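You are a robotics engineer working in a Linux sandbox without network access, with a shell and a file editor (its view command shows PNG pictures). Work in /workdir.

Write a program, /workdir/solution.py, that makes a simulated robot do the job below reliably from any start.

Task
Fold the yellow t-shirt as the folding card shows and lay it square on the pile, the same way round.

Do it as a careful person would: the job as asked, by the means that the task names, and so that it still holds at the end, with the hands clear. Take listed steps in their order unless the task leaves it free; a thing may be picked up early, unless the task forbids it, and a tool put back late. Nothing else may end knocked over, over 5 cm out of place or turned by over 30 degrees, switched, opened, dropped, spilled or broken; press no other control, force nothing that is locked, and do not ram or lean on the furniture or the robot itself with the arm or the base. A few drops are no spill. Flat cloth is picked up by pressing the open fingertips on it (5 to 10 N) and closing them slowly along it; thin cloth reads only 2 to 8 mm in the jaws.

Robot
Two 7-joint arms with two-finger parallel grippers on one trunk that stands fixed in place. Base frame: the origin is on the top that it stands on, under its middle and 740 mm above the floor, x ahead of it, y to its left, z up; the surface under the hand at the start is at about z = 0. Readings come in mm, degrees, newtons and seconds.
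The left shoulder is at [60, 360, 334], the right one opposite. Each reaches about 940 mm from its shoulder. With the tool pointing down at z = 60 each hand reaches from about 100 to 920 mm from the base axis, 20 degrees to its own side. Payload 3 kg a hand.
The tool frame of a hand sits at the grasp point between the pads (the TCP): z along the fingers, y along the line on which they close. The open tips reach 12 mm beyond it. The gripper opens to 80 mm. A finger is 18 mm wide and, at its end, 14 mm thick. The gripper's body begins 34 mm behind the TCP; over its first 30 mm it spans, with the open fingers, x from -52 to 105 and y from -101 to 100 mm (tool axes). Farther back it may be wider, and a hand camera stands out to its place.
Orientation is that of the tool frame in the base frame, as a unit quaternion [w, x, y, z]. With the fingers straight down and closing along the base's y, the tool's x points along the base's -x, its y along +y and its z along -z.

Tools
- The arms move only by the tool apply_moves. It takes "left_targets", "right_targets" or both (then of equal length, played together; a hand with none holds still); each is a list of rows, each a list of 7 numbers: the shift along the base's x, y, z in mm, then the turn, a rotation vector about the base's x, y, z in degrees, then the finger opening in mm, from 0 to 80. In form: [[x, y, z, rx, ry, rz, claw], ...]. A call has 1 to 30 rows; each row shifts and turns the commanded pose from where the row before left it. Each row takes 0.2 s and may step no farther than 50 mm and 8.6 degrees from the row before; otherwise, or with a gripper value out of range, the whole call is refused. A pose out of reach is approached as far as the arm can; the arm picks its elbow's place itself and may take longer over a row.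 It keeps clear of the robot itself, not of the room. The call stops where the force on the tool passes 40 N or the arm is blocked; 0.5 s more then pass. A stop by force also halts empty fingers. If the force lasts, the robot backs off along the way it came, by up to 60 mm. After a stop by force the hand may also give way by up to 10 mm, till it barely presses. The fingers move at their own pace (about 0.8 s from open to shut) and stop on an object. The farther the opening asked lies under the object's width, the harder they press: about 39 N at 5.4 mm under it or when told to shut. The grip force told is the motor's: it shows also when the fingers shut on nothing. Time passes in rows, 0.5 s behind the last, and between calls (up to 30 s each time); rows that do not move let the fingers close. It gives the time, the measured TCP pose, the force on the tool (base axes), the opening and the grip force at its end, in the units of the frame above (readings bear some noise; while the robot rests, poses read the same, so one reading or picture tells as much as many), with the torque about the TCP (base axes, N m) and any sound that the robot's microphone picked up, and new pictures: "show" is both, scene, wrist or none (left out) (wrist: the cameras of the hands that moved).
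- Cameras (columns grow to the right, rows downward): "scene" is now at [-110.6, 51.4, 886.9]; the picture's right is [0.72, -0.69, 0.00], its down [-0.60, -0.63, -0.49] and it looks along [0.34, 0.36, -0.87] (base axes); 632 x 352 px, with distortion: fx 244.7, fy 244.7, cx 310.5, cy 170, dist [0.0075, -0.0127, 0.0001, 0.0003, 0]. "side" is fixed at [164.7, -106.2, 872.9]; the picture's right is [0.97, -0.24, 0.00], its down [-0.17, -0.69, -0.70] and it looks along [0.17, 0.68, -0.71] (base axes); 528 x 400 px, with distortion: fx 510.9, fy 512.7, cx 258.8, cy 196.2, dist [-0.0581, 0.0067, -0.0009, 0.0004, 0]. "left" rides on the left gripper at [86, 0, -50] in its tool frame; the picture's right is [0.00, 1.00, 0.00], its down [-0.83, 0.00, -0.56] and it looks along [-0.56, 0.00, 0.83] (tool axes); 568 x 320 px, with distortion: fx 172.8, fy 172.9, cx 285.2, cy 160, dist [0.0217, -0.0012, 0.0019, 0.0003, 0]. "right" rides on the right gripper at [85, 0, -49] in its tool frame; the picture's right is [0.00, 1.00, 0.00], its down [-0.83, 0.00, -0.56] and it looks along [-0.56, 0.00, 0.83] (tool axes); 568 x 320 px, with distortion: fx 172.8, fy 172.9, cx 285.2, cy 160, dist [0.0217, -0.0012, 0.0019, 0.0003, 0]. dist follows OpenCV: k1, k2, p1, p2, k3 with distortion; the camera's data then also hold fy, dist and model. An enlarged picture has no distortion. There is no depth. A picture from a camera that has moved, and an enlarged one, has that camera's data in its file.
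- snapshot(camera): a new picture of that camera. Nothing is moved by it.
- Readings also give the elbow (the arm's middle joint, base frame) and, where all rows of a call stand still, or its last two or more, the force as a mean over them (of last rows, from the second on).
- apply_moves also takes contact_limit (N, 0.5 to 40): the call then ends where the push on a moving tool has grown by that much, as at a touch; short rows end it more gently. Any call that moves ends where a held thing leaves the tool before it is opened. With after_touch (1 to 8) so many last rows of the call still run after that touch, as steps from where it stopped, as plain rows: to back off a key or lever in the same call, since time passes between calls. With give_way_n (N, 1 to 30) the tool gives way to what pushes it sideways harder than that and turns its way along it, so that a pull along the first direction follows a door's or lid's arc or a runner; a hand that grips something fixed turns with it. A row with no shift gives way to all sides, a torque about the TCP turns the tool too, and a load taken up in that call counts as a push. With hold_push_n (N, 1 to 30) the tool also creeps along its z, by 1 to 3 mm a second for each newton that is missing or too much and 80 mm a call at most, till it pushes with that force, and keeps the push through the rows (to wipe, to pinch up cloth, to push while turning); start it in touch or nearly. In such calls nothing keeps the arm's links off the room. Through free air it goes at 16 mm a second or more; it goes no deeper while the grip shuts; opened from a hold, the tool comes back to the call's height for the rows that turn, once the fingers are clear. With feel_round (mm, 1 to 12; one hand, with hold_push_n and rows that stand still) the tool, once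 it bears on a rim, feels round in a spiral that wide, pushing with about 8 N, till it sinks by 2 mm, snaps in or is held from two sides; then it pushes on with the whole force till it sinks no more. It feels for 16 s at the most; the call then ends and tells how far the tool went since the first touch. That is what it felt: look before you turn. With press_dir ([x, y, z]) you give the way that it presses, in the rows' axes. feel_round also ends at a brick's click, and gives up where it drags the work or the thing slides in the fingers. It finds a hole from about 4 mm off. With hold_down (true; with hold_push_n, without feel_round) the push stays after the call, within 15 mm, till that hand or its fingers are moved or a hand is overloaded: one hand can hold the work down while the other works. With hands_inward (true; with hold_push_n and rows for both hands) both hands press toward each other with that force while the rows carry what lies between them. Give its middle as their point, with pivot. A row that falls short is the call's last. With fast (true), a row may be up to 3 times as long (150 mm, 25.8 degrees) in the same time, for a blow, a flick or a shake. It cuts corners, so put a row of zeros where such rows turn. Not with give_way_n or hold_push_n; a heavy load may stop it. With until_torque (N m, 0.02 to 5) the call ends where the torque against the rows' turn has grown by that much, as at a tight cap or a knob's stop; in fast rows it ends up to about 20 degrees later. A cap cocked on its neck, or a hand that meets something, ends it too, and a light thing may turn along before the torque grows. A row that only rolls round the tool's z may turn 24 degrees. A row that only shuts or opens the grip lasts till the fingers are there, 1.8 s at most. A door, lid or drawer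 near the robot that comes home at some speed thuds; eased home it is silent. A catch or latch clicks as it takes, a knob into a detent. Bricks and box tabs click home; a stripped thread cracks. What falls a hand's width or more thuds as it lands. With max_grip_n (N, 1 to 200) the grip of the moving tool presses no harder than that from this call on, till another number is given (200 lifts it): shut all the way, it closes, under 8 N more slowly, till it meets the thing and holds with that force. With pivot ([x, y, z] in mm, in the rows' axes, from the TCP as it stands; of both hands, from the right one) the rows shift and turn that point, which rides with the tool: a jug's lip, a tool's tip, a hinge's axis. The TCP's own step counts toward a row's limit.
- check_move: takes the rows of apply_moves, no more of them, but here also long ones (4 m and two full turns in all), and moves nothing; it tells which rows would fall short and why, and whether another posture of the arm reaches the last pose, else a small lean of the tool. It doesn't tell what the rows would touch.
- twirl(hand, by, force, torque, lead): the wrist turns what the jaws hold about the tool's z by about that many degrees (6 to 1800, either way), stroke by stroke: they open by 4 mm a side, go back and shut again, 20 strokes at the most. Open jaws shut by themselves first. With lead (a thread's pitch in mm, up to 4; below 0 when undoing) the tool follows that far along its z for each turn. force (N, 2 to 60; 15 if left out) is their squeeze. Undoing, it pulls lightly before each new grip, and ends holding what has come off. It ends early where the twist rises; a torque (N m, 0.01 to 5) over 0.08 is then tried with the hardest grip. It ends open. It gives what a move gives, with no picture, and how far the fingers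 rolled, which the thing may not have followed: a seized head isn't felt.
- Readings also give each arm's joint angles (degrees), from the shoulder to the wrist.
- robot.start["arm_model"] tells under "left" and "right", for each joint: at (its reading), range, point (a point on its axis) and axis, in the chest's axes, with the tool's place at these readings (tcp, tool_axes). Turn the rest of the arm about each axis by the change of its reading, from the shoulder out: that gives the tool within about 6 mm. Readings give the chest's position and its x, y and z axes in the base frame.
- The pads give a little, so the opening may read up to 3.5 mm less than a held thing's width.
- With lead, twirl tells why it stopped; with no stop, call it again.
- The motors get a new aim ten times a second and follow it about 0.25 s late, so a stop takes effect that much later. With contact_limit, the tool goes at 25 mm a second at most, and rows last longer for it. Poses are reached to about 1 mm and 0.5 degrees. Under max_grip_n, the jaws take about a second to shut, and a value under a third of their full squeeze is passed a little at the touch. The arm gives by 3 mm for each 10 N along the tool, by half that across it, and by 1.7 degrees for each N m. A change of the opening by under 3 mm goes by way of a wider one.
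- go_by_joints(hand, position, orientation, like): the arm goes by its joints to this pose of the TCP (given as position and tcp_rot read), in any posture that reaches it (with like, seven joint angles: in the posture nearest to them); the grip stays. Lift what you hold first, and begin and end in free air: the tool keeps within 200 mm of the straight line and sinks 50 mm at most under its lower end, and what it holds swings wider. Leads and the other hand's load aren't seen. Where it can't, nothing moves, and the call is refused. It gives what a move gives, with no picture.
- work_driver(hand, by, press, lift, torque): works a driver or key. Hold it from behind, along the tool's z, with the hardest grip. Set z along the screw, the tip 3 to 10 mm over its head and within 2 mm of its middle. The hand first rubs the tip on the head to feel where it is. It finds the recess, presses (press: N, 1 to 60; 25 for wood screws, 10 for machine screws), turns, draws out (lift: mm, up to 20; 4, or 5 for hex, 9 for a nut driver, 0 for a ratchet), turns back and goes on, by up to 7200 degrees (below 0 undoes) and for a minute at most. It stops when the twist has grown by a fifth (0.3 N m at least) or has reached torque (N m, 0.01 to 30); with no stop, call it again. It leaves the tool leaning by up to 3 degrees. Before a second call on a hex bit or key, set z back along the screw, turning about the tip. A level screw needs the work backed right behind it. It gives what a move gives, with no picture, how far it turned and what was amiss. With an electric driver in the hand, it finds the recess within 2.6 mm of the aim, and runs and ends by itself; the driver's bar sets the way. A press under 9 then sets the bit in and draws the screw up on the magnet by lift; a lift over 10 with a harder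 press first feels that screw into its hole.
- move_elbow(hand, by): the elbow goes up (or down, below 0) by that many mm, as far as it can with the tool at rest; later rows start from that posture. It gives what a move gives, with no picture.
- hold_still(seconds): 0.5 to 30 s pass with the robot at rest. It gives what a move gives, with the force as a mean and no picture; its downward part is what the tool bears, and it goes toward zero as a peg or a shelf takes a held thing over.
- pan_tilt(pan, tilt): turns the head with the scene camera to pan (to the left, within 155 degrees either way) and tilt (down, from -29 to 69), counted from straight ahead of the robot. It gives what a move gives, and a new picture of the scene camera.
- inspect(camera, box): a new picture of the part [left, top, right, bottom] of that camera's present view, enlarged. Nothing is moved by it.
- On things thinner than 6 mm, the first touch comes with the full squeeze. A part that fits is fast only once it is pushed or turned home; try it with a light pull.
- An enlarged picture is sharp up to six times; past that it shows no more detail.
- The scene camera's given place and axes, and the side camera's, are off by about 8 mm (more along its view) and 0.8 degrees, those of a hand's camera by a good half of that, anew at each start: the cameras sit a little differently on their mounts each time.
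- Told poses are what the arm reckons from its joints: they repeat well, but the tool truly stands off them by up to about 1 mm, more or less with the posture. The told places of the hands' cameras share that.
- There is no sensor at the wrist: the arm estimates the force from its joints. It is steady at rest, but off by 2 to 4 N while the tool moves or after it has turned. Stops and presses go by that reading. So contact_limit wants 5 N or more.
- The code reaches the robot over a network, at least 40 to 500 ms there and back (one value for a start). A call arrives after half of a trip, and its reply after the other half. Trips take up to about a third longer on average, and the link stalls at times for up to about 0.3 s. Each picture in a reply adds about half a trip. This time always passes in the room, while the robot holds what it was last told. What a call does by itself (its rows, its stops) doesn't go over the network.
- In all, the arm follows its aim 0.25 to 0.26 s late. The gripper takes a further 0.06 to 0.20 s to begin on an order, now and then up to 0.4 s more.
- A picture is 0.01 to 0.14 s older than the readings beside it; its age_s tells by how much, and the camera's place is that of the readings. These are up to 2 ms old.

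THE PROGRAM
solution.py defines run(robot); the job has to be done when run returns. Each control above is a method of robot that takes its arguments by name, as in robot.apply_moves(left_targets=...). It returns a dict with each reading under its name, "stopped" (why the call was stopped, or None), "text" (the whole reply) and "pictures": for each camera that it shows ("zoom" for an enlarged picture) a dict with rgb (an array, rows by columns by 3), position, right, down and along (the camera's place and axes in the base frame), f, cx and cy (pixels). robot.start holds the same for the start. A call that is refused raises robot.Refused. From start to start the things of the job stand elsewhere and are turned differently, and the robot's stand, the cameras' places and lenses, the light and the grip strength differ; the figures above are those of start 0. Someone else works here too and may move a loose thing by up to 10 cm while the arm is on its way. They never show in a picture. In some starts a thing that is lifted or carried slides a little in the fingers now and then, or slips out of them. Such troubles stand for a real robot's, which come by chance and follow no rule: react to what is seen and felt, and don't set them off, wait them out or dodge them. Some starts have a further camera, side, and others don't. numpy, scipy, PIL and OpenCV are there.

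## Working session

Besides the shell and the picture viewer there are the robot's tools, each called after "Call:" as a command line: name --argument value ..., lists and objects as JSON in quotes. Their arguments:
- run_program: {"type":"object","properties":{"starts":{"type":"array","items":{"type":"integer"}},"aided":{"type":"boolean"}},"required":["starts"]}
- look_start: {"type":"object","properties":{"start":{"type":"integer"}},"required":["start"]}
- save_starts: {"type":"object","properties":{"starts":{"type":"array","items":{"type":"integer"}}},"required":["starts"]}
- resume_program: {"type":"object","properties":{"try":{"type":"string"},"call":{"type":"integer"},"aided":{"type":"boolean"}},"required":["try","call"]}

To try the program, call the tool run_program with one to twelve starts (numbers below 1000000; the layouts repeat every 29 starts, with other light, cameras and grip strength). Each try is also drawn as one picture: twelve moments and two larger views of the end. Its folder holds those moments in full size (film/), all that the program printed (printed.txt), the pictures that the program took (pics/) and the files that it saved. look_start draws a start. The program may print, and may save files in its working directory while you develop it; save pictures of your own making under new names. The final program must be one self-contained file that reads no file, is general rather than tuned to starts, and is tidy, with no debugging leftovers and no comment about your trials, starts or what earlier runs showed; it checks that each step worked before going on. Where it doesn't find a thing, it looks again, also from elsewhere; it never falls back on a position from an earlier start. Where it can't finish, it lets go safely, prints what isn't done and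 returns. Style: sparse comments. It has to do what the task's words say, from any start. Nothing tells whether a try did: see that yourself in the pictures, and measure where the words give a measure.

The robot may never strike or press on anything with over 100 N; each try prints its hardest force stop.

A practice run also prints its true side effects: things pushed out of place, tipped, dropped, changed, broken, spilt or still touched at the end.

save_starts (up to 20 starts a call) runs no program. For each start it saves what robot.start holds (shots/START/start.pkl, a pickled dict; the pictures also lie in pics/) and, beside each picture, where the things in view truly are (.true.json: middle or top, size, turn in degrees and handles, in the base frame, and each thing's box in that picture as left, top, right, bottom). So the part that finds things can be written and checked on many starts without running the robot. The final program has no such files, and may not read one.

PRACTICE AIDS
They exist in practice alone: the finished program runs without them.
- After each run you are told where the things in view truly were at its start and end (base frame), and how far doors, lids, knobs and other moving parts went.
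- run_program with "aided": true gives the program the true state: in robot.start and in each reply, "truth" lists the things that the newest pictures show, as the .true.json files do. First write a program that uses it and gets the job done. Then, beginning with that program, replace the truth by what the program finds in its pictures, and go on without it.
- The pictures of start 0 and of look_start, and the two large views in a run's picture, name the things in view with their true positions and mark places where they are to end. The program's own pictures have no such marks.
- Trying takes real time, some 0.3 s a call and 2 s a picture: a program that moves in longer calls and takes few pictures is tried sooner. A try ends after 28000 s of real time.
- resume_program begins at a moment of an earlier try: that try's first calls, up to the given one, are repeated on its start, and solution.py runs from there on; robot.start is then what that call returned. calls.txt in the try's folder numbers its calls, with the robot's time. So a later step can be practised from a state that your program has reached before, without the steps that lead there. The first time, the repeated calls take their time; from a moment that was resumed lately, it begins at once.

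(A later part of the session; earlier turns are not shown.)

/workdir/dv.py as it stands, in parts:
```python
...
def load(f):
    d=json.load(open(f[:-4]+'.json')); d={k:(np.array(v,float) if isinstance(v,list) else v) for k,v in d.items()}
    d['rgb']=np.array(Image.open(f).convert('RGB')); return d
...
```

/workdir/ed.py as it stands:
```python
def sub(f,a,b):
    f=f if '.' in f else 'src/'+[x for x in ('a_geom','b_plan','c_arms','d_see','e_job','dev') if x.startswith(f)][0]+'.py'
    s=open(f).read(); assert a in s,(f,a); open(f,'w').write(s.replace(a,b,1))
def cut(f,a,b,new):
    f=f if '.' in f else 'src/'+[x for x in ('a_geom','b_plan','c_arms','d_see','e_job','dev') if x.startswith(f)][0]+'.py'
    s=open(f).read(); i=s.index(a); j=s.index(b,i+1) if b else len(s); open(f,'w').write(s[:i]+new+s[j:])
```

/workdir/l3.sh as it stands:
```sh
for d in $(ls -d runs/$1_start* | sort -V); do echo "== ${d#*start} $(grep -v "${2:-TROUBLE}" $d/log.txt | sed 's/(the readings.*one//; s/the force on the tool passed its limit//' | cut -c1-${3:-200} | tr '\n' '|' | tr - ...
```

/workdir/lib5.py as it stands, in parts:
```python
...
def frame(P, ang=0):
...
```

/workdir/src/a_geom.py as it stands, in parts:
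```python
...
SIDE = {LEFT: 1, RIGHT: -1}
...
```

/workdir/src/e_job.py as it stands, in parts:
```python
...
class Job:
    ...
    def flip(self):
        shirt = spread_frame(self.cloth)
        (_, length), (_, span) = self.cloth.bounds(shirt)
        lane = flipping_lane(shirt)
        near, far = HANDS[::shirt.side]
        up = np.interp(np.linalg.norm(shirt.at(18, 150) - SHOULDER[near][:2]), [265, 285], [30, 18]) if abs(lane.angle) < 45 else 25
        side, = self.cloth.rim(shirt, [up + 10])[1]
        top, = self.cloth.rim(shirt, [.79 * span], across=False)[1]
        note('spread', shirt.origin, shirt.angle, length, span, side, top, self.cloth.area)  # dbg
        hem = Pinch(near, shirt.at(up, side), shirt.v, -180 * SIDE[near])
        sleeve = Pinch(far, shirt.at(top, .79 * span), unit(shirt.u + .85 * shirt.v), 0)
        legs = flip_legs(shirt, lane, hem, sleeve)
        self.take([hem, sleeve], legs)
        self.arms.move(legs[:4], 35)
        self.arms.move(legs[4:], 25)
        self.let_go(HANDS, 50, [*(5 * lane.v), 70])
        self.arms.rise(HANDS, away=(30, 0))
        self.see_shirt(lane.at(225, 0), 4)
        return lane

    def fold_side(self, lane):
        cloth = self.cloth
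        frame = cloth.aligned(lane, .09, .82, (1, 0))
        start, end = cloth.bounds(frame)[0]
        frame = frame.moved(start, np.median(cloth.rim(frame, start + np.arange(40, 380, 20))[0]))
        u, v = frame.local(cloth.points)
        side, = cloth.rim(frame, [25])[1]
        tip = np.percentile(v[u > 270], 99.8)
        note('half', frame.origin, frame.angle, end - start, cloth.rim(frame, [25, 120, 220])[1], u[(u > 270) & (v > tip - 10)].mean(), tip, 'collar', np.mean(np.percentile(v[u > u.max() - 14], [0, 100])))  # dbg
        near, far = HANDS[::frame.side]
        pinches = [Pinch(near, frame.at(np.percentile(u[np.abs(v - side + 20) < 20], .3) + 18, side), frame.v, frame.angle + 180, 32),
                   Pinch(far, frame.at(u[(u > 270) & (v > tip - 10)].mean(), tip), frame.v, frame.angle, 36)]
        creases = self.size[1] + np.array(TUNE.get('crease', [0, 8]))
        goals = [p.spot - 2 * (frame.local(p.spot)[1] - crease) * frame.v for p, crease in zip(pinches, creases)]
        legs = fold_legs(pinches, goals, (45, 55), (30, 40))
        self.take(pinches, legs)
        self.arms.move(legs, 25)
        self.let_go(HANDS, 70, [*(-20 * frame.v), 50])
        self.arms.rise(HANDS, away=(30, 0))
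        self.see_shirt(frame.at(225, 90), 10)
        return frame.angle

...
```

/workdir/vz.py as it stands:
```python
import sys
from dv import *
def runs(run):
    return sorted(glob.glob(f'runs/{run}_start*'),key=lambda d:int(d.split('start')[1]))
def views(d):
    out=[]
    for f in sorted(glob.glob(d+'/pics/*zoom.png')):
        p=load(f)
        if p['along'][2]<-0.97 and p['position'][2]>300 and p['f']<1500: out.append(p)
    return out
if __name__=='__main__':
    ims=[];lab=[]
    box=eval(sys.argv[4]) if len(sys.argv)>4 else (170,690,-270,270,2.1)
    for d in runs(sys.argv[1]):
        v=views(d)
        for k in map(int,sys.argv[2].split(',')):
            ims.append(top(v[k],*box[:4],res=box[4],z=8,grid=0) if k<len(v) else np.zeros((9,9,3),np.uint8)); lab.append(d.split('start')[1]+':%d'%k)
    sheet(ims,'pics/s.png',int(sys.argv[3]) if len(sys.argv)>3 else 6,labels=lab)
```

```bash
cd /workdir; cat x1.py; echo ------; cat p1.py; echo -----; cat ids.py | cut -c1-600; echo ----; cat vs.py; echo ----; cat ve.py; echo ----; cat mock.py; ls runs | tail -40; nproc
```

```text
V = {3: ((215,100,30),0,'A'), 17: ((235,120,10),1,'B'), 2: ((215,100,10),1,'A'), 8: ((235,120,30),0,'B'), 12: ((215,100,30),1,'C'), 13: ((215,100,0),0,'A'),
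     4: ((235,120,10),0,'C'), 14: ((215,100,10),1,'B'), 19: ((235,120,10),1,'A'), 21: ((215,100,0),0,'C'), 0: ((125,10,30,1),0,'A'), 7: ((150,40,15,1),1,'B')}
def setup(job):
    h, s, t = V[start_id(job.robot)]; TUNE.update(halve=h, spread=s, touch=t, one=68); note(h, s, t)
def report(job):
    t = TUNE.get('truth'); pile = job.pile
    placed, size = box_frame(job.see_shirt(pile.origin, 58), pile.angle)
    note('after', pile.local(placed.origin), placed.angle - pile.angle, size, job.cloth.bounds(pile))
def after(job):
    A, pile, t = job.arms, job.pile, TUNE['touch']
    note('corners', [np.round(pile.local(np.array(c[:2]))) for c in TUNE['truth']['corners']] if 'truth' in TUNE else '')
    way = pulling_way(pile); across = heading(bearing(way) - 90)
    def go(legs, gap):
        A.travel(LEFT, legs); A.gap[LEFT] = gap
    if t == 'A':
        yaw = nearest(bearing(across), pile.angle, 180); legs = []
        for sg in (1, -1):
            a = pile.origin + 15 * way - sg * 15 * across; b = a + sg * 95 * across
            legs += [{LEFT: eased(LEFT, xy, z, yaw)} for xy, z in ((a, 110), (a, 64), (b, 64), (b, 110))]
        go([{LEFT: eased(LEFT, pile.origin, 200, yaw)}] + legs, 45)
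        for k in (0, 4):
            A.move(legs[k:k + 2], 25); f = A.now['left_contact_force']; A.move(legs[k + 2:k + 3], 12); note('f', f, A.now['left_contact_force']); A.move(legs[k + 3:k + 4])
    if t == 'B':
        yaw = nearest(bearing(across) - 90, pile.angle - 30, 180)
        legs = [{LEFT: eased(LEFT, pile.origin + 15 * way, z, yaw)} for z in (200, 110, 62)]
        go(legs, 25); A.move(legs[1:], 25); f = A.now['left_contact_force']
        A.play({LEFT: [[0] * 6 + [g] for g in (40, 55, 70, 80, 80)]}); A.gap[LEFT] = 80; note('f', f, A.now['left_contact_force']); A.shift([LEFT], [0, 0, 45])
    if t == 'C':
        yaw = nearest(pile.angle + 90, pile.angle - 30, 180)
        a = pile.at(45, 25); b = pile.at(55, 85)
        legs = [{LEFT: eased(LEFT, xy, z, yaw)} for xy, z in ((a, 200), (a, 110), (a, 61), (b, 61), (b, 110))]
        go(legs, 45); A.move(legs[1:3], 25); f = A.now['left_contact_force']; A.move(legs[3:4], 12); note('f', f, A.now['left_contact_force']); A.move(legs[4:])
    report(job)
------
def run(robot):
    A=Arms(robot); A.gap=dict(left=38.,right=38.); Z=[0]*6+[38]
    A.rise(HANDS); A.travel(LEFT,[{LEFT:pose([500,330],350,0)}])
    def test(h,xy,yaw,sw,push=9,lean=(0,0)):
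        xy=np.array(xy,float); g=eased(h,xy,130,yaw)
        try: A.now=robot.go_by_joints(hand=h,position=g[0].tolist(),like=posture(h,g,sw).tolist(),orientation=np.roll(Rotation.from_matrix(g[1]).as_quat(),1).tolist())
        except robot.Refused as e: note('refused',e); return
        try: A.move([{h:eased(h,xy,65,yaw)},{h:pose(xy,17,yaw,lean)}])
        except Trouble as e: pass
        F=[]
        for n in (4,2,2,2,2):
            r=A.now=robot.apply_moves(**{h+'_targets':[Z]*n},hold_push_n=push); F.append(r[h+'_contact_force'][2])
            if r['stopped']: F.append('stop'); break
        note(h,xy,yaw,sw,push,lean,r[h+'_joint angles'],r[h+'_position'][2],F)
        A.now=robot.apply_moves(**{h+'_targets':[[0,0,10,0,0,0,38]]})
        A.move([{h:eased(h,xy,130,yaw)}])
    test(RIGHT,[234,-45],184,0,6)
    test(RIGHT,[234,-45],184,35)
    test(RIGHT,[234,-45],4,0)
    test(RIGHT,[234,-45],184,0,9,(-8,0))
    test(RIGHT,[260,20],184,0)
    A.park_right()
    test(LEFT,[234,45],-184,0)
    test(LEFT,[240,170],-184,0)
    test(LEFT,[240,170],0,0)
-----

IDS = {"[[322.4, 437.9, 331.8], [235.7, 438.0, 382.1], [470.8, 63.8, 339.9]]": 0, "[[403.5, 523.0, 299.3], [315.9, 522.9, 349.0], [493.9, 117.7, 333.2]]": 1, "[[527.2, 263.6, 288.0], [441.4, 263.5, 338.4], [481.7, -270.2, 377.1]]": 2, "[[613.2, 109.5, 294.8], [527.3, 108.9, 345.3], [399.4, -324.6, 390.9]]": 3, "[[555.7, 414.1, 331.3], [471.0, 413.7, 380.3], [561.7, -92.9, 319.1]]": 4, "[[637.9, 212.8, 339.7], [551.0, 213.1, 390.1], [401.7, -178.5, 377.5]]": 5, "[[457.3, 491.9, 249.3], [370.3, 491.8, 299.5], [468.7, -12.8, 333.9]]": 6, "[[429.2, 535.0, 342.3], [343.4, 534.1, 392.6], [515.4, 92.
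def start_id(robot):
    s = robot.start
    return IDS.get(str([s["left_position"], s["pictures"]["left"]["position"].tolist(), s["pictures"]["right"]["position"].tolist()]), -1)
----
import sys
from vz import *
# usage: vs.py RUN starts 'stage,stage' cols px ; stages: half strip bundle ready placed after (last look before that log line)
def yc(p,z):
    r_,g,b=np.moveaxis(p['rgb'].astype(float),-1,0); m=((r_>1.7*b+10)&(g>.55*r_)&(g>1.45*b)&(r_>40)).astype(np.uint8)
    n,l,st,ce=cv2.connectedComponentsWithStats(m); k=1+st[1:,4].argmax(); j,i=st[k,0]+st[k,2]/2,st[k,1]+st[k,3]/2
    ray=p['along']+p['right']*(j-p['cx'])/p['f']+p['down']*(i-p['cy'])/p['f']; return p['position']+ray*(z-p['position'][2])/ray[2]
Z=dict(half=4,strip=10,bundle=18,ready=18,placed=58,after=58)
ims=[];lab=[];px=int(sys.argv[5])
for d in runs(sys.argv[1]):
    s=d.split('start')[1]
    if sys.argv[2]!='all' and s not in sys.argv[2].split(','): continue
    v=[load(f) for f in sorted(glob.glob(d+'/pics/*zoom.png'))]; at={}; k=-1
    for l in open(d+'/log.txt'):
        w=l.split()[0]
        if w in('top','look'): k+=1; t=l.split()[1]
        else: at[w]=(k,t if k>=0 else '')
    for st in sys.argv[3].split(','):
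        if st not in at: ims.append(np.zeros((9,9,3),np.uint8)); lab.append(''); continue
        p=v[at[st][0]]; z=Z.get(st,58); c=yc(p,z); hf=140 if st in('strip','bundle','ready') else 160
        if st in('strip','half') and 'full' not in sys.argv: c=c+([90,0,0] if c[1]<380 else [0,90,0]); hf=140 if st=='strip' else 190
        elif st in('strip','half'): hf=240
        ims.append(top(p,c[0]-hf,c[0]+hf,c[1]-hf,c[1]+hf,res=2*hf/px,z=z,grid=0)); lab.append(f'{s} {st} {at[st][1]}')
sheet(ims,'pics/s.png',int(sys.argv[4]),labels=lab)
----
import sys
from vz import *
# usage: ve.py RUN 'k:half,z;...' cols px   (each view centred on the camera's foot)
ims=[];lab=[]
for d in runs(sys.argv[1]):
    if len(sys.argv)>5 and d.split('start')[1] not in sys.argv[5].split(','): continue
    v=views(d)
    for spec in sys.argv[2].split(';'):
        k,r=spec.split(':'); k=int(k); hf,z=map(float,r.split(','))
        if -len(v)<=k<len(v):
            p=v[k]; R=p['rgb'].astype(float); r_,g,b=np.moveaxis(R,-1,0); m=(r_>1.7*b+10)&(g>.55*r_)&(g>1.45*b)&(r_>40)
            i,j=np.nonzero(m)
            if len(i)>500:
                ray=p['along']+p['right']*(j.mean()-p['cx'])/p['f']+p['down']*(i.mean()-p['cy'])/p['f']; c=p['position']+ray*(z-p['position'][2])/ray[2]
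            else: c=p['position']
            ims.append(top(p,c[0]-hf,c[0]+hf,c[1]-hf,c[1]+hf,res=2*hf/int(sys.argv[4]),z=z,grid=0))
        else: ims.append(np.zeros((9,9,3),np.uint8))
        lab.append(d.split('start')[1]+':%d'%k)
sheet(ims,'pics/s.png',int(sys.argv[3]),labels=lab)
----
import pickle
exec(open('off.py').read())
for f in 'b_plan c_arms d_see e_job dev'.split(): exec(open(f'src/{f}.py').read())
note = lambda *a: None
mount_error = lambda p: np.zeros(6)
_patch = patch
def patch(p, *a): return _patch(p, *a) if p else J[0].truth
J = []
def poly(f, P):
    P = np.array([f.at(*p) for p in P]); m = np.zeros((600, 1100), np.uint8)
    cv2.fillPoly(m, [np.round(np.stack([P[:, 1] + 600, P[:, 0]], 1) / 1.5).astype(np.int32)], 1); i, j = np.nonzero(m)
    return Patch(np.stack([i * 1.5, j * 1.5 - 600], 1), 1.5)
HALF = [(0, 166), (266, 166), (258, 204), (346, 252), (411, 140), (440, 66), (452, 55), (435, 0)]
FOLD = [(-110, -91), (-110, 91), (85, 91), (110, 55), (95, 0), (110, -55), (85, -91)]
class Mock:
    class Refused(Exception): pass
    def __init__(s, n):
        s.W = layout(n); s.start = pickle.load(open(f'shots/{n}/start.pkl', 'rb')); s.q = {h: np.array(s.start[h + '_joint angles']) for h in HANDS}
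        s.M = {}; s.stage = 'survey'; s.lean = {}
    def check(s, hands, kind):
        Sp = {h: spheres(h, s.q[h]) for h in HANDS}; M = {'arms': (dist(*Sp.values()) - 22, 0)}
        for h in hands:
            M.update(single(s.W, h, [s.q[h]], 0))
        for k, (v, _) in M.items():
            if v < s.M.setdefault(s.stage, {}).get(k + kind, 1e9): s.M[s.stage][k + kind] = v
    def reply(s):
        r = dict(stopped=None, text='')
        for h in HANDS:
            p, R, _, _ = chain(h, s.q[h]); r.update({h + '_position': p.tolist(), h + '_tcp_rot': np.roll(Rotation.from_matrix(R).as_quat(), 1), h + '_finger_gap': 4, h + '_joint angles': s.q[h]})
        return r
    def apply_moves(s, **k):
        T = {h: k[h + '_targets'] for h in HANDS if h + '_targets' in k}; G = {h: chain(h, s.q[h])[:2] for h in T}
        for i in range(len(next(iter(T.values())))):
            for h in T:
                r = np.array(T[h][i]); assert np.linalg.norm(r[:3]) <= 50 and np.linalg.norm(r[3:6]) <= 8.6 and 0 <= r[6] <= 80, r
                G[h] = G[h][0] + r[:3], turn(r[3:6]) @ G[h][1]; s.q[h] = follow(h, s.q[h], G[h], 3)
                e = np.linalg.norm(chain(h, s.q[h])[0] - G[h][0])
                if e > 4: s.M.setdefault(s.stage, {})[h[0] + 'reach'] = -e
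                if G[h][0][2] < 25: s.lean[s.stage + h[0]] = max(s.lean.get(s.stage + h[0], 0), round(np.degrees(np.arccos(min(1, -G[h][1][2, 2])))))
            s.check(T, '')
        return s.reply()
    def go_by_joints(s, hand, position, orientation, like):
        q0 = s.q[hand]
        for t in np.linspace(0, 1, 12): s.q[hand] = q0 + (np.array(like) - q0) * t; s.check([hand], 'J')
        e = np.linalg.norm(chain(hand, s.q[hand])[0] - position)
        if e > 3: s.M.setdefault(s.stage, {})[hand[0] + 'ik'] = -e
        return s.reply()
    def inspect(s, **k): return dict(pictures=dict(zoom=None))
class Dry(Job):
    def find(s, colour, z, area, guess):
        s.picture = s.arms.look(guess); W = s.robot.W
        return poly(W['pile'], FOLD) if colour is red else s.truth
    def survey(s):
        J[:] = [s]
        s.truth = poly(s.robot.W['shirt'], HALF + [(u, -v) for u, v in HALF[::-1]]); super().survey()
    def flip(s):
        s.robot.stage = 'flip'; s.f = f = flipping_lane(spread_frame(s.cloth)); s.f = f = f.moved(0, -135, 6 * f.side)
        s.truth = poly(f, [(0, 0), (0, 268), (266, 259), (258, 296), (335, 339), (411, 232), (452, 147), (435, 92), (452, 37), (430, 0)]); return super().flip()
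    def fold_side(s, lane):
        s.robot.stage = 'side'; s.shape = [(-225, -92), (-225, 92), (200, 92), (227, 55), (210, 0), (227, -55), (200, -92)]; s.f = s.f.moved(225, 92)
        s.truth = poly(s.f, s.shape); return super().fold_side(lane)
    def slide(s, a, b, k):
        st = s.robot.stage; s.robot.stage += 'S'; super().slide(a, b, k); s.robot.stage = st; s.f = b; s.truth = poly(b, s.shape)
        P = s.truth.points[::20]; m = room(s.robot.W, np.c_[P, np.zeros((len(P), 2))])
        for k, v in m.items(): s.robot.M[st + 'S']['cloth' + k] = v
    def take(s, pinches, legs, *a):
        super().take(pinches, legs, *a)
        if s.robot.stage == 'halve': s.shape = FOLD; s.truth = poly(s.f.moved(5, 0, 180), FOLD)
        if s.robot.stage == 'stack': s.truth = poly(s.robot.W['pile'], FOLD); s.alpha = bearing(pulling_way(s.pile)) - s.pile.angle
    def halve(s, a): s.robot.stage = 'halve'; return super().halve(a)
    def stack(s, a): s.robot.stage = 'stack'; return super().stack(a)
if __name__ == '__main__':
    for n in map(int, sys.argv[1:]):
        r = Mock(n); j = Dry(r); j.survey(); j.stack(j.halve(j.fold_side(j.flip())))
        print(n, r.W['o'], 'a', round(j.alpha), {k: v for k, v in r.lean.items() if v > 5}, ' | '.join(st + ' ' + ' '.join(f'{k}={v:.0f}' for k, v in M.items() if v < 14) for st, M in r.M.items() if min(M.values()) < 14))
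024_start186
024_start215
024_start244
024_start273
024_start302
024_start331
024_start41
024_start70
024_start99
025_start1
025_start21
025_start9
026_start9
027_start0
027_start12
027_start14
027_start19
027_start2
027_start21
027_start25
027_start26
027_start3
027_start7
027_start8
027_start9
028_start8
029_start0
029_start12
029_start13
029_start14
029_start17
029_start19
029_start2
029_start21
029_start3
029_start4
029_start7
029_start8
030_start4
031_start4
2
```

```bash
cd /workdir; sh l3.sh 029 'TROUBLE\|mount\|look' ; ls runs/029_start4; ls runs/029_start4/pics | head -30
```

```text
== 0 [125 10 30 1] 0 A|top 8|top 8|top 8|top 8|pile [272 784] 8.1 [212 175]|spread [203 435] 4 440 246 166 384 161017|shut [14.3 14.5] [3.7 3.3]|top 37|half [299 239] 85 440 [246 247 248] 324 336 collar 83|shut [14.5 14.5] [3.7 2.9]|top 38|strip [408 450] 85 [436 176] [[172 177 178 180 178]]|shut [20] [1.1]|
== 2 [215 100 10] 1 A|top 8|top 8|top 8|top 8|pile [342 395] -30 [212 174]|spread [204 -16.6] 4 440 246 165 383 160400|shut [14.7 14.1] [2.2 4.3]|top 38|half [229 108] 0.9 437 [251 253 253] 311 334 collar 92|shut [14.5 14.2] [3.4 4]|top 48|strip [448 19.1] 0.3 [430 180] [[172 183 183 180 179]]|shut [16.5 16.5] [4.3 2.2]|top 61|bundle [408 29] 185 [202 181] [[202 186]]|top 61|pile [342 395] -30 [212 174]|top 58|ready [0.9 -1.4] -2 [199 182] [[199 184]] alpha 140|shut [17.3] [7.4]|top 84|placed [0.5 -5.2] -8.5 [207 185] [[-103 106] [-106 95]]|corners [[-102 -84] [93 -112] [113 65] [-83 91]]|f [0.9 -0.4 1.6] [0.7 -1.3 0]|f [0.8 -0.6 3.5] [5.7 1.2 7.4]|top 77|after [-6.3 -3.9] -16.5 [210 208] [[-128 112] [-119 109]]|
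== 3 [215 100 30] 0 A|top 8|top 8|top 8|top 8|pile [270 225] -5 [210 172]|spread [205 -115] 3.8 436 244 164 381 157779|shut [14.6 13.9] [4.6 4.3]|top 49|half [242 -237] 4 431 [255 255 247] 316 325 collar 92|shut [15 14.3] [2.7 6.5]|top 48|strip [450 -132] 4.2 [428 178] [[175 179 180 177 177]]|shut [16.5 16.3] [6.8 4.9]|top 40|top 40|bundle [403 -140] 181 [219 180] [[219 186]]|top 40|pile [270 224] -5 [209 172]|top 37|ready [2.5 -2] 1.2 [218 180] [[218 186]] alpha 95|shut [18.9] [9.7]|top 92|placed [-8.6 -5.3] -6.3 [216 183] [[-122 96] [-103 99]]|corners [[-125 -87] [81 -101] [91 71] [-94 95]]|!! [stopped in row 6 (left hand): at 40 N ] [[256 238 67] [-6.2 -1 38 169 2.4 36 30]]|
== 4 [235 120 10] 0 C|top 8|top 8|top 8|top 8|pile [289 453] 27 [212 174]|spread [205 84] 4.1 439 246 165 383 159926|!! [stopped in row 5 (right hand): at 40 N ] [[234 -45 16.1] [60 19.2 0.9 160 0 0.5 -123]] [[574 -63 14.7] [40 48 -0.1 97 -0.1 36 93]]|
== 7 [150 40 15 1] 1 B|top 8|top 8|top 8|top 8|pile [272 838] 35 [213 174]|spread [171 412] 3.3 440 245 165 383 160171|shut [13.7 14.3] [5 3.6]|top 35|half [265 210] 85 436 [258 260 256] 329 338 collar 93|shut [13.7 14.5] [4.1 3.4]|top 38|strip [370 417] 84 [432 174] [[169 168 175 176 179]]|shut [19.9] [2.7]|top 63|top 63|bundle [360 312] 263 [225 170] [[225 172]]|top 63|pile [272 838] 35 [213 174]|top 59|ready [1.7 -5.3] 2.5 [225 169] [[225 173]] alpha 97|shut [21] [4.3]|top 100|placed [8.1 -16.7] 4.9 [225 179] [[-104 124] [-108 80]]|corners [[-78 63] [-71 -108] [128 -90] [106 83]]|f [-1.1 -2.8 11.6] [1.9 -0.8 4.3]|top 93|after [7.1 -15.9] 5.4 [226 180] [[-106 124] [-108 82]]|
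== 8 [235 120 30] 0 B|top 8|top 8|top 8|top 8|pile [419 392] 12.5 [212 174]|spread [204 -16.6] 4 440 245 165 384 160394|shut [15.1 14.1] [3.9 3.2]|top 29|half [228 110] 1.6 435 [250 251 248] 325 330 collar 82|shut [14.5 14.3] [3.7 3]|top 39|strip [446 23] 2.1 [430 181] [[179 182 182 179 177]]|shut [16.2 16.9] [3.5 2.5]|top 55|bundle [426 26] 178 [212 192] [[212 198]]|top 55|pile [419 392] 12.7 [212 174]|top 59|ready [-0.5 -1.3] -2 [211 195] [[211 198]] alpha 99|shut [17.1] [6.1]|top 96|placed [18.7 -42] -9.3 [182 268] [[-81 107] [-198 99]]|corners [[-45 70] [-74 -157] [21 -230] [68 91]]|f [-0.2 -0.1 1.9] [0.3 -1 1.7]|top 93|after [3.4 -43] 22 [219 250] [[-83 106] [-197 98]]|
== 12 [215 100 30] 1 C|top 8|top 8|top 8|top 8|pile [340 418] -11.3 [211 174]|spread [206 -15.5] 4 438 246 165 380 159248|shut [14.5 14.7] [3 3.5]|top 30|half [233 112] 0.7 431 [256 253 241] 318 332 collar 88|shut [14.4 14.7] [3 2.8]|top 47|strip [449 21] 1.4 [428 182] [[179 183 183 176 173]]|shut [16.1 16.5] [4.2 2.5]|top 48|top 48|bundle [407 28] 179 [210 183] [[210 186]]|top 48|pile [340 418] -11.4 [211 174]|top 41|ready [5.7 0] 0.6 [214 185] [[214 189]] alpha 134|shut [18.6] [6.2]|top 77|placed [-2 -4.7] -5 [213 191] [[-110 101] [-107 94]]|corners [[-111 -85] [79 -113] [80 98] [-98 85]]|f [-0.1 2.7 6.7] [-1 -2.6 9.1]|top 78|after [6.3 31] -3 [212 188] [[-100 111] [-67 126]]|
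== 13 [215 100 0] 0 A|top 8|top 8|top 8|top 8|pile [349 373] 2.4 [211 174]|spread [205 -14.8] 3.9 439 246 165 382 159712|!! [stopped in row 4 (right hand): at 42 N ] [[247 -161 14.8] [34 17.9 19.8 172 30 -11.6 -160]] [[587 -174 15] [45 62 0.9 69 -1.2 49 100]]|
== 14 [215 100 10] 1 B|top 8|top 8|top 8|top 8|pile [237 549] 6.3 [212 173]|spread [204 185] 4 438 246 165 382 159572|shut [14.4 14.3] [4.3 3.5]|top 30|half [237 285] 0.9 435 [260 255 239] 325 329 collar 84|shut [14.4 14.7] [4.1 3.4]|top 44|strip [456 199] 0.3 [432 176] [[165 174 180 176 180]]|shut [16.2 16.1] [6.3 2.2]|top 45|top 45|bundle [402 202] 187 [208 178] [[208 188]]|top 45|pile [238 548] 6.3 [212 174]|top 39|ready [1.4 4.5] 0.9 [207 179] [[207 190]] alpha 126|shut [20] [7.7]|top 81|placed [-2.5 -8.4] -1.2 [210 191] [[-109 103] [-110 91]]|corners [[-81 81] [-112 -90] [89 -118] [82 91]]|f [-4.4 -1.1 24] [-6.6 -1.2 18]|top 80|after [5.5 -1.6] -2.3 [212 197] [[-103 113] [-108 101]]|
== 17 [235 120 10] 1 B|top 8|top 8|top 8|top 8|pile [267 191] 0.6 [211 173]|spread [205 -115] 3.9 438 245 164 382 159266|shut [14.5 14.6] [4.8 4.2]|top 29|half [242 -236] 4.6 437 [260 259 252] 316 327 collar 91|shut [14.5 14.7] [4.2 5.7]|top 45|strip [452 -127] 5 [435 178] [[174 179 178 176 176]]|shut [17.8 16.4] [5.7 3.9]|top 50|bundle [422 -137] 177 [215 184] [[215 189]]|top 50|pile [268 191] 0.7 [211 172]|top 46|ready [0.7 0.4] -0.3 [216 184] [[216 190]] alpha 89|shut [19] [8.4]|top 86|placed [-3.3 4.1] -3.9 [213 181] [[-114 104] [-94 98]]|corners [[-111 -78] [77 -88] [87 96] [-84 100]]|f [-0.5 2.3 12.8] [-0.9 2.1 12.5]|top 85|after [13.6 4.5] -4.7 [216 182] [[-98 123] [-94 98]]|
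== 19 [235 120 10] 1 A|top 8|top 8|top 8|top 8|pile [212 556] 0.6 [212 175]|spread [204 184] 3.9 440 247 166 384 160486|shut [14.6 14.4] [4.4 3.6]|top 34|half [235 274] 0.7 436 [257 259 258] 307 336 collar 99|shut [14.6 14.3] [4.3 4.5]|top 42|strip [453 185] -0.5 [428 180] [[159 180 183 180 184]]|shut [16.5 17] [5.9 0]|shut [16.8 16.5] [3.9 1.7]|top 59|bundle [449 229] 186 [277 167] [[277 201]]|top 59|pile [212 556] 0.5 [212 175]|top 54|ready [18.3 -3.3] -22 [279 164] [[279 205]] alpha 132|top 53|ready [5.1 0.2] -3.6 [279 165] [[279 204]] alpha 132|shut [15.4] [3.5]|top 90|placed [18 -8.4] 7.9 [224 194] [[-94 137] [-107 97]]|corners [[-72 57] [-77 -101] [150 -55] [112 106]]|f [1.1 -0.3 6.3] [1.4 0.6 -2.8]|f [1.1 -1.7 6.5] [-7.3 5.2 25]|top 83|after [-10.7 -23] 27 [252 198] [[-130 120] [-144 107]]|
== 21 [215 100 0] 0 C|top 8|top 8|top 8|top 8|pile [257 604] -28 [212 174]|spread [203 284] 4.1 439 246 164 383 160180|shut [14.1 14.5] [3 3.8]|top 33|half [248 348] 3.3 430 [260 256 241] 313 333 collar 93|!! refused right it found no way there; nothing moved [285 64 200] [-10.9 -39 -0.5 144 -0.5 74 -11.3]|!! [right hand out of reach, approached as far as the arm can: row 16 (row 16: the arm would meet the robot's body; short by 6 mm and 2 degrees)] [[321 -92 263] [-30 -74 68 150 63 87 119]]|
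calls.txt
film
film.png
log.txt
pics
printed.txt
solution.py
000_left.json
000_left.png
000_right.json
000_right.png
000_scene.json
000_scene.png
000_side.json
000_side.png
005_zoom.json
005_zoom.png
008_zoom.json
008_zoom.png
011_zoom.json
011_zoom.png
013_zoom.json
013_zoom.png
```

```bash
cd /workdir; cat off.py | head -80; echo; time python mock.py 3 26 2 8 12 4 25 14 19 9 21 0 7; python - <<'E'
from ed import *
sub('e',"shirt.v, -180 * SIDE[near])","shirt.v, 0)")
sub('e',"frame.v, frame.angle + 180, 32)","frame.v, frame.angle, 32)")
E
echo; python mock.py 3 26 2 8 12 4 25 14 19 9 21 0 7
```

```text
import sys, json, glob
exec(open('src/a_geom.py').read())
np.set_printoptions(precision=0, suppress=True, linewidth=200)
def spheres(h, q):
    p, R, P, A = chain(h, q); L = []
    seg = lambda a, b, r, n: [L.append([*(a + (b - a) * t), r]) for t in np.linspace(0, 1, n)]
    seg(P[0], P[2] - unit(P[2] - P[0]) * 80, 68, 4); seg(P[3], P[3], 72, 1)
    k = P[4] - A[4] * np.sign(A[4] @ (P[4] - P[3])) * 270
    seg(k, P[4], 62, 5); z = R[:, 2]
    seg(P[6] - 120 * z, P[6] - 30 * z, 52, 3)
    seg(p - 64 * z - 72 * R[:, 1], p - 64 * z + 72 * R[:, 1], 30, 5); seg(p - 62 * z + 78 * R[:, 0], p - 62 * z + 30 * R[:, 0], 27, 2)
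    return np.array(L)
BASES = {h: np.array([[*SHOULDER[h][:2], z, r] for z, r in ((0, 85), (50, 80), (100, 76), (150, 72), (200, 70), (250, 80), (300, 90))]) for h in HANDS}
POLE = np.array([[-45, 0, 0, 160], [-45, 0, 100, 130], [-45, 0, 200, 90]] + [[-100, 0, z, 45] for z in range(250, 900, 50)])
def dist(A, B): return (np.linalg.norm(A[:, None, :3] - B[None, :, :3], axis=2) - A[:, None, 3] - B[None, :, 3]).min()
def tent(Sp, c, yaw, L, W, Hh):
    f = Frame(c, yaw); u, v = f.local(Sp[:, :2]); n = unit(np.array([Hh, W / 2]))
    a = np.abs(u) - L / 2; b = np.maximum((np.abs(v) - W / 2) * n[0] + Sp[:, 2] * n[1], Sp[:, 2] - Hh)
    return (np.where((a > 0) & (b > 0), np.hypot(a, b), np.maximum(a, b)) - Sp[:, 3]).min()
def cuboid(Sp, c, yaw, L, W, Hh):
    u, v = Frame(c, yaw).local(Sp[:, :2]); d = np.stack([np.abs(u) - L / 2, np.abs(v) - W / 2, Sp[:, 2] - Hh], 1)
    return (np.linalg.norm(np.maximum(d, 0), axis=1) + np.minimum(d.max(1), 0) - Sp[:, 3]).min()
def layout(s):
    th = {}
    for f in glob.glob(f'shots/{s}/pics/*.true.json'):
        for t in json.load(open(f))['things']: th[t['name']] = t
    k = np.array(th['yellow t-shirt']['own_corners'])[:, :2]; fan = np.array(th['exhaust fan']['centre'][:2]); o = fan + [-350, 410]
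    W = dict(o=o, shirt=Frame((k[0] + k[1]) / 2, bearing(k[0] - k[1]) - 90))
    c = th.get('folding card'); W['card'] = (c['centre'][:2], c['yaw']) if c else (o + [650, 420], -90)
    p = th.get('folded red t-shirt'); W['pile'] = Frame(p['centre'][:2], p['yaw'] + 90) if p else Frame(*{0: ((272, 780), 0), 7: ((262, 836), 0), 5: ((328, 364), 0), 24: ((315, 370), 0), 17: ((275, 230), 0), 26: ((275, 245), 0)}[s])
    return W
def room(W, Sp):
    o = W['o']
    return dict(fan=cuboid(Sp, o + [350, -410], 0, 210, 210, 85), leaf=tent(Sp, o + [689, -500], 90, 420, 193, 265), card=tent(Sp, *W['card'], 320, 163, 213),
                pile=cuboid(Sp, W['pile'].origin, W['pile'].angle, 229, 189, 42), front=o[0] + 790 - (Sp[:, 0] + Sp[:, 3]).max(), wall=o[1] + 595 - (Sp[:, 1] + Sp[:, 3]).max())
def trace(h, legs, swing, q=None):
    now = legs[0][h]
    if q is None: q = posture(h, now, swing)
    Q = [q]; err = 0
    for r in steps(legs[0], legs[1:], 45, 15)[h]:
        now = now[0] + r[:3], turn(r[3:]) @ now[1]; q = follow(h, q, now); Q.append(q)
        err = max(err, np.linalg.norm(chain(h, q)[0] - now[0]))
    return np.array(Q), err
def single(W, h, Q, err):
    M = {}; o = LEFT if h == RIGHT else RIGHT
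    for i, q in enumerate(Q):
        Sp = spheres(h, q); m = room(W, Sp)
        m.update(pole=dist(Sp[2:], POLE) - 18, own=min(dist(Sp[13:], BASES[h]) - 15, dist(Sp[9:13], BASES[h]) + 20), base=dist(Sp, BASES[o]) - 22, joint=12 * min((q - LOWEST).min(), (HIGHEST - q).min()))
        for k, v in m.items():
            if v < M.get(h[0] + k, (1e9,))[0]: M[h[0] + k] = (v, i)
    if err > 6: M[h[0] + 'reach'] = (-err, 0)
    return M
def judge(W, legs, swings=(0,), other=None):
    T = {h: [] for h in legs[0]}
    for h in T:
        for s in swings:
            Q, err = trace(h, legs, s); M = single(W, h, Q, err)
            T[h].append((s, [spheres(h, q) for q in Q], M))
    best = None
    if len(T) == 1:
        h, = T; return max(((min(v[0] for v in M.values()), s, M) for s, _, M in T[h]), key=lambda t: min(t[0], 40) - abs(t[1]) * .05)
    for sl, Sl, Ml in T[LEFT]:
        for sr, Sr, Mr in T[RIGHT]:
            d = [dist(a, b) for a, b in zip(Sl, Sr)]; M = {**Ml, **Mr, 'arms': (min(d) - 22, int(np.argmin(d)))}
            sc = sum(min(v[0] - 40, 0) ** 2 for v in M.values()) + abs(sl) + abs(sr)
            if best is None or sc < best[0]: best = sc, min(v[0] for v in M.values()), (sl, sr), M
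    return best[1:]
def show(r, lim=35):
    return f"{r[0]:.0f} {r[1]} " + ' '.join(f'{k}={v[0]:.0f}@{v[1]}' for k, v in sorted(r[2].items(), key=lambda t: t[1][0]) if v[0] < lim)
def maxlean(legs): return {h[0]: int(max(np.degrees(np.arccos(min(1, -l[h][1][2, 2]))) for l in legs)) for h in legs[0]}

3 [   0. -100.] a 96 {} flip lwallJ=12 rcard=6 lreach=-4 | side lwallJ=3 | halve rjoint=1 | stack lwallJ=-19 lpile=9 lwall=-19
26 [   0. -100.] a 90 {} flip lwallJ=12 rcard=9 lreach=-4 | side lwallJ=3 | halve rjoint=1 | stack lwallJ=-4 lpile=9 lwall=-4
2 [0. 0.] a 140 {} side armsJ=14 | halve lcard=3 | stack lpile=9 lwall=-2
8 [0. 0.] a 100 {} side armsJ=14 | stack lpile=9 | stackS clothcard=-3
12 [0. 0.] a 135 {} side armsJ=14 | stack lpile=9 lwall=-8
4 [  0. 100.] a 103 {} halve arms=6 | stack lpile=9
25 [  0. 100.] a 140 {} halve arms=6 | stack lpile=9 lwall=12
14 [  0. 200.] a 127 {} halve lcard=-5 ljoint=3 | stack lpile=9
19 [  0. 200.] a 132 {} halve ljoint=3 | stack lpile=9
9 [  0. 300.] a 120 {'halver': 14} flip arms=7 | halve rfrontJ=-6 arms=-14 ljoint=-112 lreach=-7 | stack lpile=9
21 [  0. 300.] a 140 {'halver': 14} flip arms=7 | halve rfrontJ=-6 arms=-14 ljoint=-112 lreach=-7 | stack lpile=9
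0 [  0. 450.] a 132 {} stack lpile=9
7 [-50. 450.] a 132 {} flip rfan=11 rbase=11 | side rleaf=-2 | stack lpile=9

3 [   0. -100.] a 96 {} flip lwallJ=12 lpole=-7 rcard=6 lreach=-4 | side lwallJ=3 lpole=5 | halve rjoint=1 | stack lwallJ=-19 lpile=9 lwall=-19
26 [   0. -100.] a 90 {} flip lwallJ=12 lpole=-7 rcard=9 lreach=-4 | side lwallJ=3 lpole=5 | halve rjoint=1 | stack lwallJ=-4 lpile=9 lwall=-4
2 [0. 0.] a 140 {} halve lcard=3 | stack lpile=9 lwall=-2
8 [0. 0.] a 100 {} stack lpile=9 | stackS clothcard=-3
12 [0. 0.] a 135 {} stack lpile=9 lwall=-8
4 [  0. 100.] a 103 {} side rpole=13 | halve arms=6 | stack lpile=9
25 [  0. 100.] a 140 {} side rpole=13 | halve arms=6 | stack lpile=9 lwall=12
14 [  0. 200.] a 127 {} flip rpole=14 | halve lcard=-5 ljoint=3 | stack lpile=9
19 [  0. 200.] a 132 {} flip rpole=14 | halve ljoint=3 | stack lpile=9
9 [  0. 300.] a 120 {'halver': 14} flip arms=7 | halve rfrontJ=-6 arms=-14 ljoint=-112 lreach=-7 | stack lpile=9
21 [  0. 300.] a 140 {'halver': 14} flip arms=7 | halve rfrontJ=-6 arms=-14 ljoint=-112 lreach=-7 | stack lpile=9
0 [  0. 450.] a 132 {} flip rfan=9 rbase=-7 | side rfan=-5 | stack lpile=9
7 [-50. 450.] a 132 {} flip rfan=-16 rbase=-19 | side rfan=-13 rleaf=-2 | stack lpile=9
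real	0m48.333s
user	0m47.908s
sys	0m0.431s
```

```bash
cd /workdir; python vs.py 029 3,17,12,14,2,8 strip,bundle,placed 6 260
```

```text
(no output)
```

View /workdir/pics/s.png

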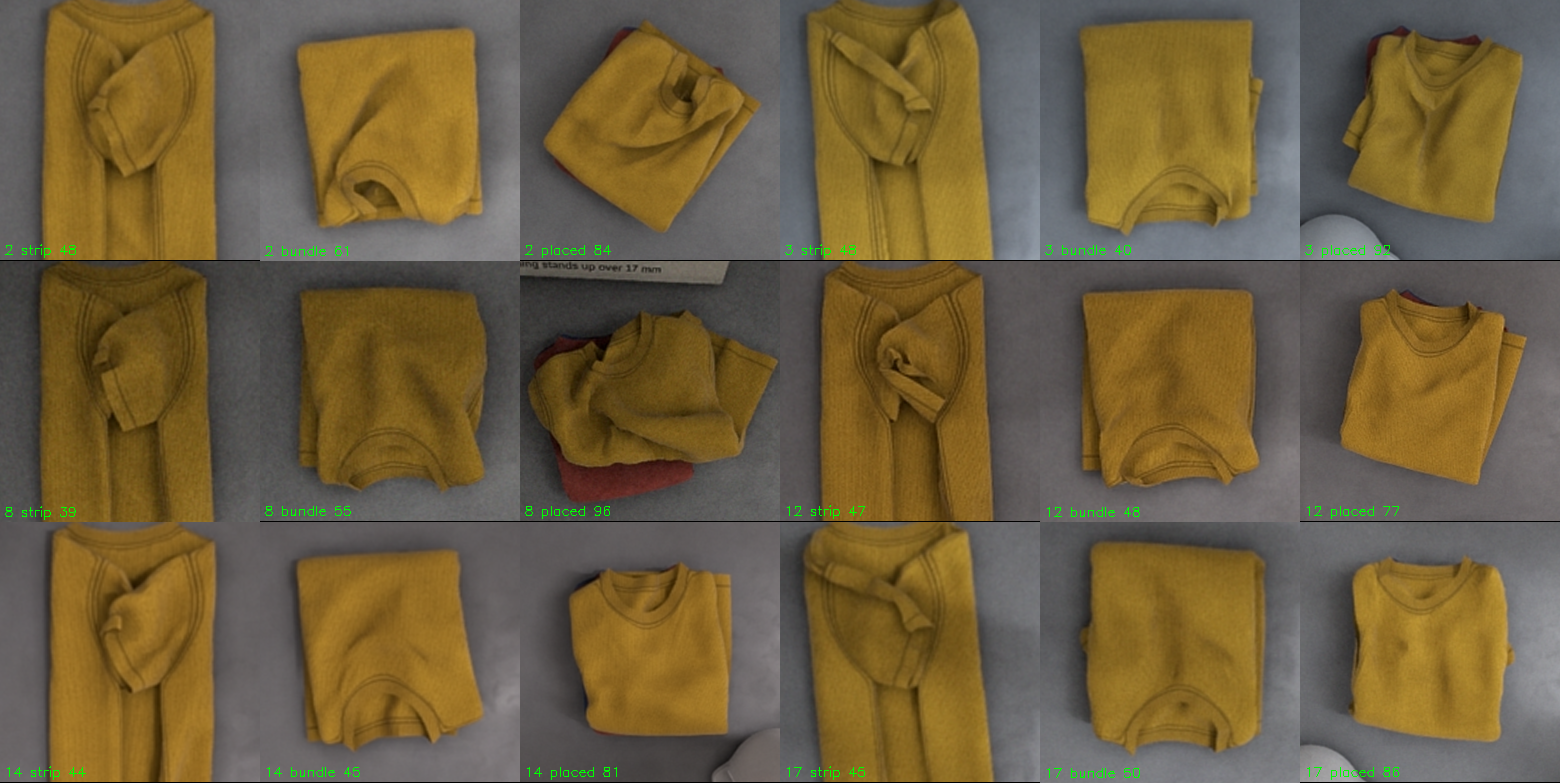

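```bash
cd /workdir; cat vz.py | head -50; sed -i 's/c=c+(\[90,0,0\] if c\[1\]<380 else \[0,90,0\]); hf=140 if st==.strip. else 190/c=c+([130,0,0] if c[1]<380 else [0,130,0]); hf=120 if st=="strip" else 190/' vs.py; python vs.py 029 3,17,12,14,2,8,19,7 strip 4 360
```

```text
import sys
from dv import *
def runs(run):
    return sorted(glob.glob(f'runs/{run}_start*'),key=lambda d:int(d.split('start')[1]))
def views(d):
    out=[]
    for f in sorted(glob.glob(d+'/pics/*zoom.png')):
        p=load(f)
        if p['along'][2]<-0.97 and p['position'][2]>300 and p['f']<1500: out.append(p)
    return out
if __name__=='__main__':
    ims=[];lab=[]
    box=eval(sys.argv[4]) if len(sys.argv)>4 else (170,690,-270,270,2.1)
    for d in runs(sys.argv[1]):
        v=views(d)
        for k in map(int,sys.argv[2].split(',')):
            ims.append(top(v[k],*box[:4],res=box[4],z=8,grid=0) if k<len(v) else np.zeros((9,9,3),np.uint8)); lab.append(d.split('start')[1]+':%d'%k)
    sheet(ims,'pics/s.png',int(sys.argv[3]) if len(sys.argv)>3 else 6,labels=lab)
```

View /workdir/pics/s.png

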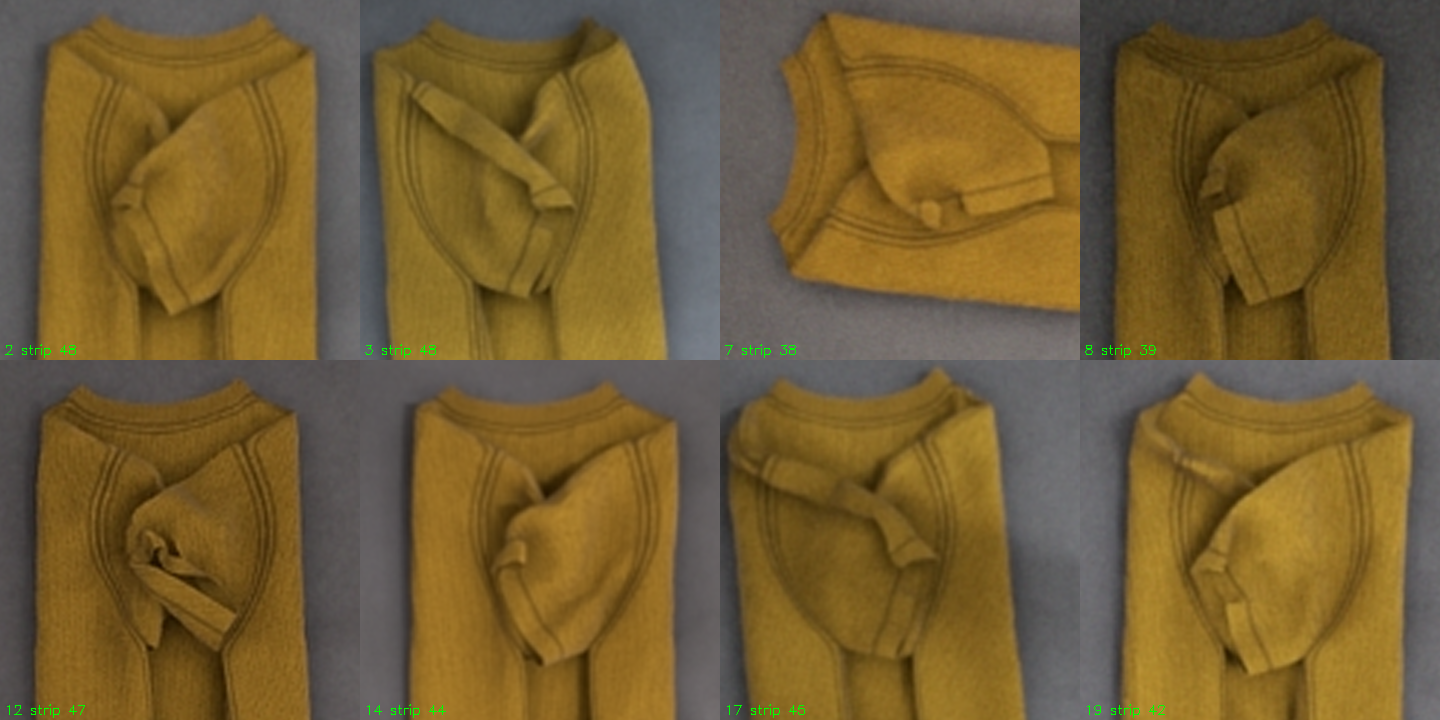

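```bash
cd /workdir; cat m2.py; python m2.py 3 stack left 25 2>&1 | cut -c1-170 | head -50; cat runs/029_start3/printed.txt | tail -5; python - <<'E'
import json,glob
t=json.load(open('shots/3/pics/000_scene.true.json'))
print([x for x in t['things'] if 'yellow' in x['name'] or 'red' in x['name']])
E
```

```text
exec(open('mock.py').read().split("if __name__")[0])
n, st, h = int(sys.argv[1]), sys.argv[2], sys.argv[3]
r = Mock(n); c = r.check; last = [None]
def check(hands, kind):
    c(hands, kind)
    if r.stage == st and h in hands and (last[0] is None or np.abs(r.q[h] - last[0]).max() > int(sys.argv[4])):
        last[0] = r.q[h]; p, R, P, _ = chain(h, r.q[h]); print(kind or ' ', r.q[h], p, round(np.degrees(np.arccos(min(1, -R[2, 2])))), P[3])
r.check = check
j = Dry(r); j.survey(); j.stack(j.halve(j.fold_side(j.flip())))
J [ 42.  40.   0.  48.  17. 108.  45.] [ 520. -138.  400.] 24 [260. 183. 522.]
J [ 27.  14.   5.  80.  16. 105.  33.] [501.   8. 460.] 26 [195. 281. 621.]
J [ 13. -12.  11. 112.  15. 102.  21.] [413. 138. 453.] 25 [ 68. 342. 660.]
  [112.  12. -48. 151.  25.  22.  40.] [271.  -6.  97.] 0 [ 70. 224. 631.]
  [123. -12. -68. 154. -21.  33.  72.] [271.  12. 160.] 0 [144. 349. 649.]
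J [ 95. -19. -43. 144. -17.  55.  68.] [327.  29. 265.] 4 [120. 401. 652.]
J [ 65. -12. -16. 126.   5.  77.  53.] [343.  16. 354.] 14 [ 86. 359. 660.]
J [ 39. -13.  11. 133.  20.  70.  39.] [300. -11. 326.] 18 [ 56. 343. 660.]
J [ 29. -21.  27. 158.  23.  41.  32.] [273.  47. 216.] 6 [  1. 349. 655.]
  [ 22.  -3.  35. 164.  15.  15.  36.] [272.  65. 110.] 4 [ 92. 297. 653.]
  [ 40.  19.   7. 160. -22.  -2.  62.] [272.  65.  22.] 4 [192. 236. 605.]
  [ 27.  -5.  25. 166.   6.  22.  40.] [270. 103. 104.] 3 [ 87. 307. 655.]
  [ 14.  -5.   8. 170.   2.  38.  14.] [274. 275.  82.] 23 [108. 336. 656.]
J [ 10. -27.  11. 152.   9.  66.  12.] [373. 226. 280.] 11 [-15. 357. 652.]
J [  4. -31.  14. 139.  13.  94.  13.] [339. 224. 379.] 23 [-37. 346. 645.]
Not done: stopped in row 6 (left hand): the force on the tool passed its limit at 40 N (the readings are from after the stop); the commanded pose is now the measured one
[{'name': 'yellow t-shirt', 'centre': [436.0, -100.0, 2.0], 'corners': [[193.0, 50.0, 2.0], [217.0, -282.0, 2.0], [568.0, -343.0, 3.0], [533.0, 160.0, 3.0]], 'top_z': 8.0, 'own_corners': [[193.0, 50.0, 2.0], [217.0, -282.0, 2.0], [568.0, -343.0, 3.0], [533.0, 160.0, 3.0]], 'lies_open': 1.0, 'neck': [639.0, -85.0, 2.0], 'box': [296, 89, 525, 307]}, {'name': 'folded red t-shirt', 'centre': [273.0, 223.0, 31.0], 'size': [189.0, 229.0, 21.0], 'yaw': -96.0, 'tilt': 0, 'foot_top_z': [21.0, 42.0], 'box': [173, 148, 290, 265]}]
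```

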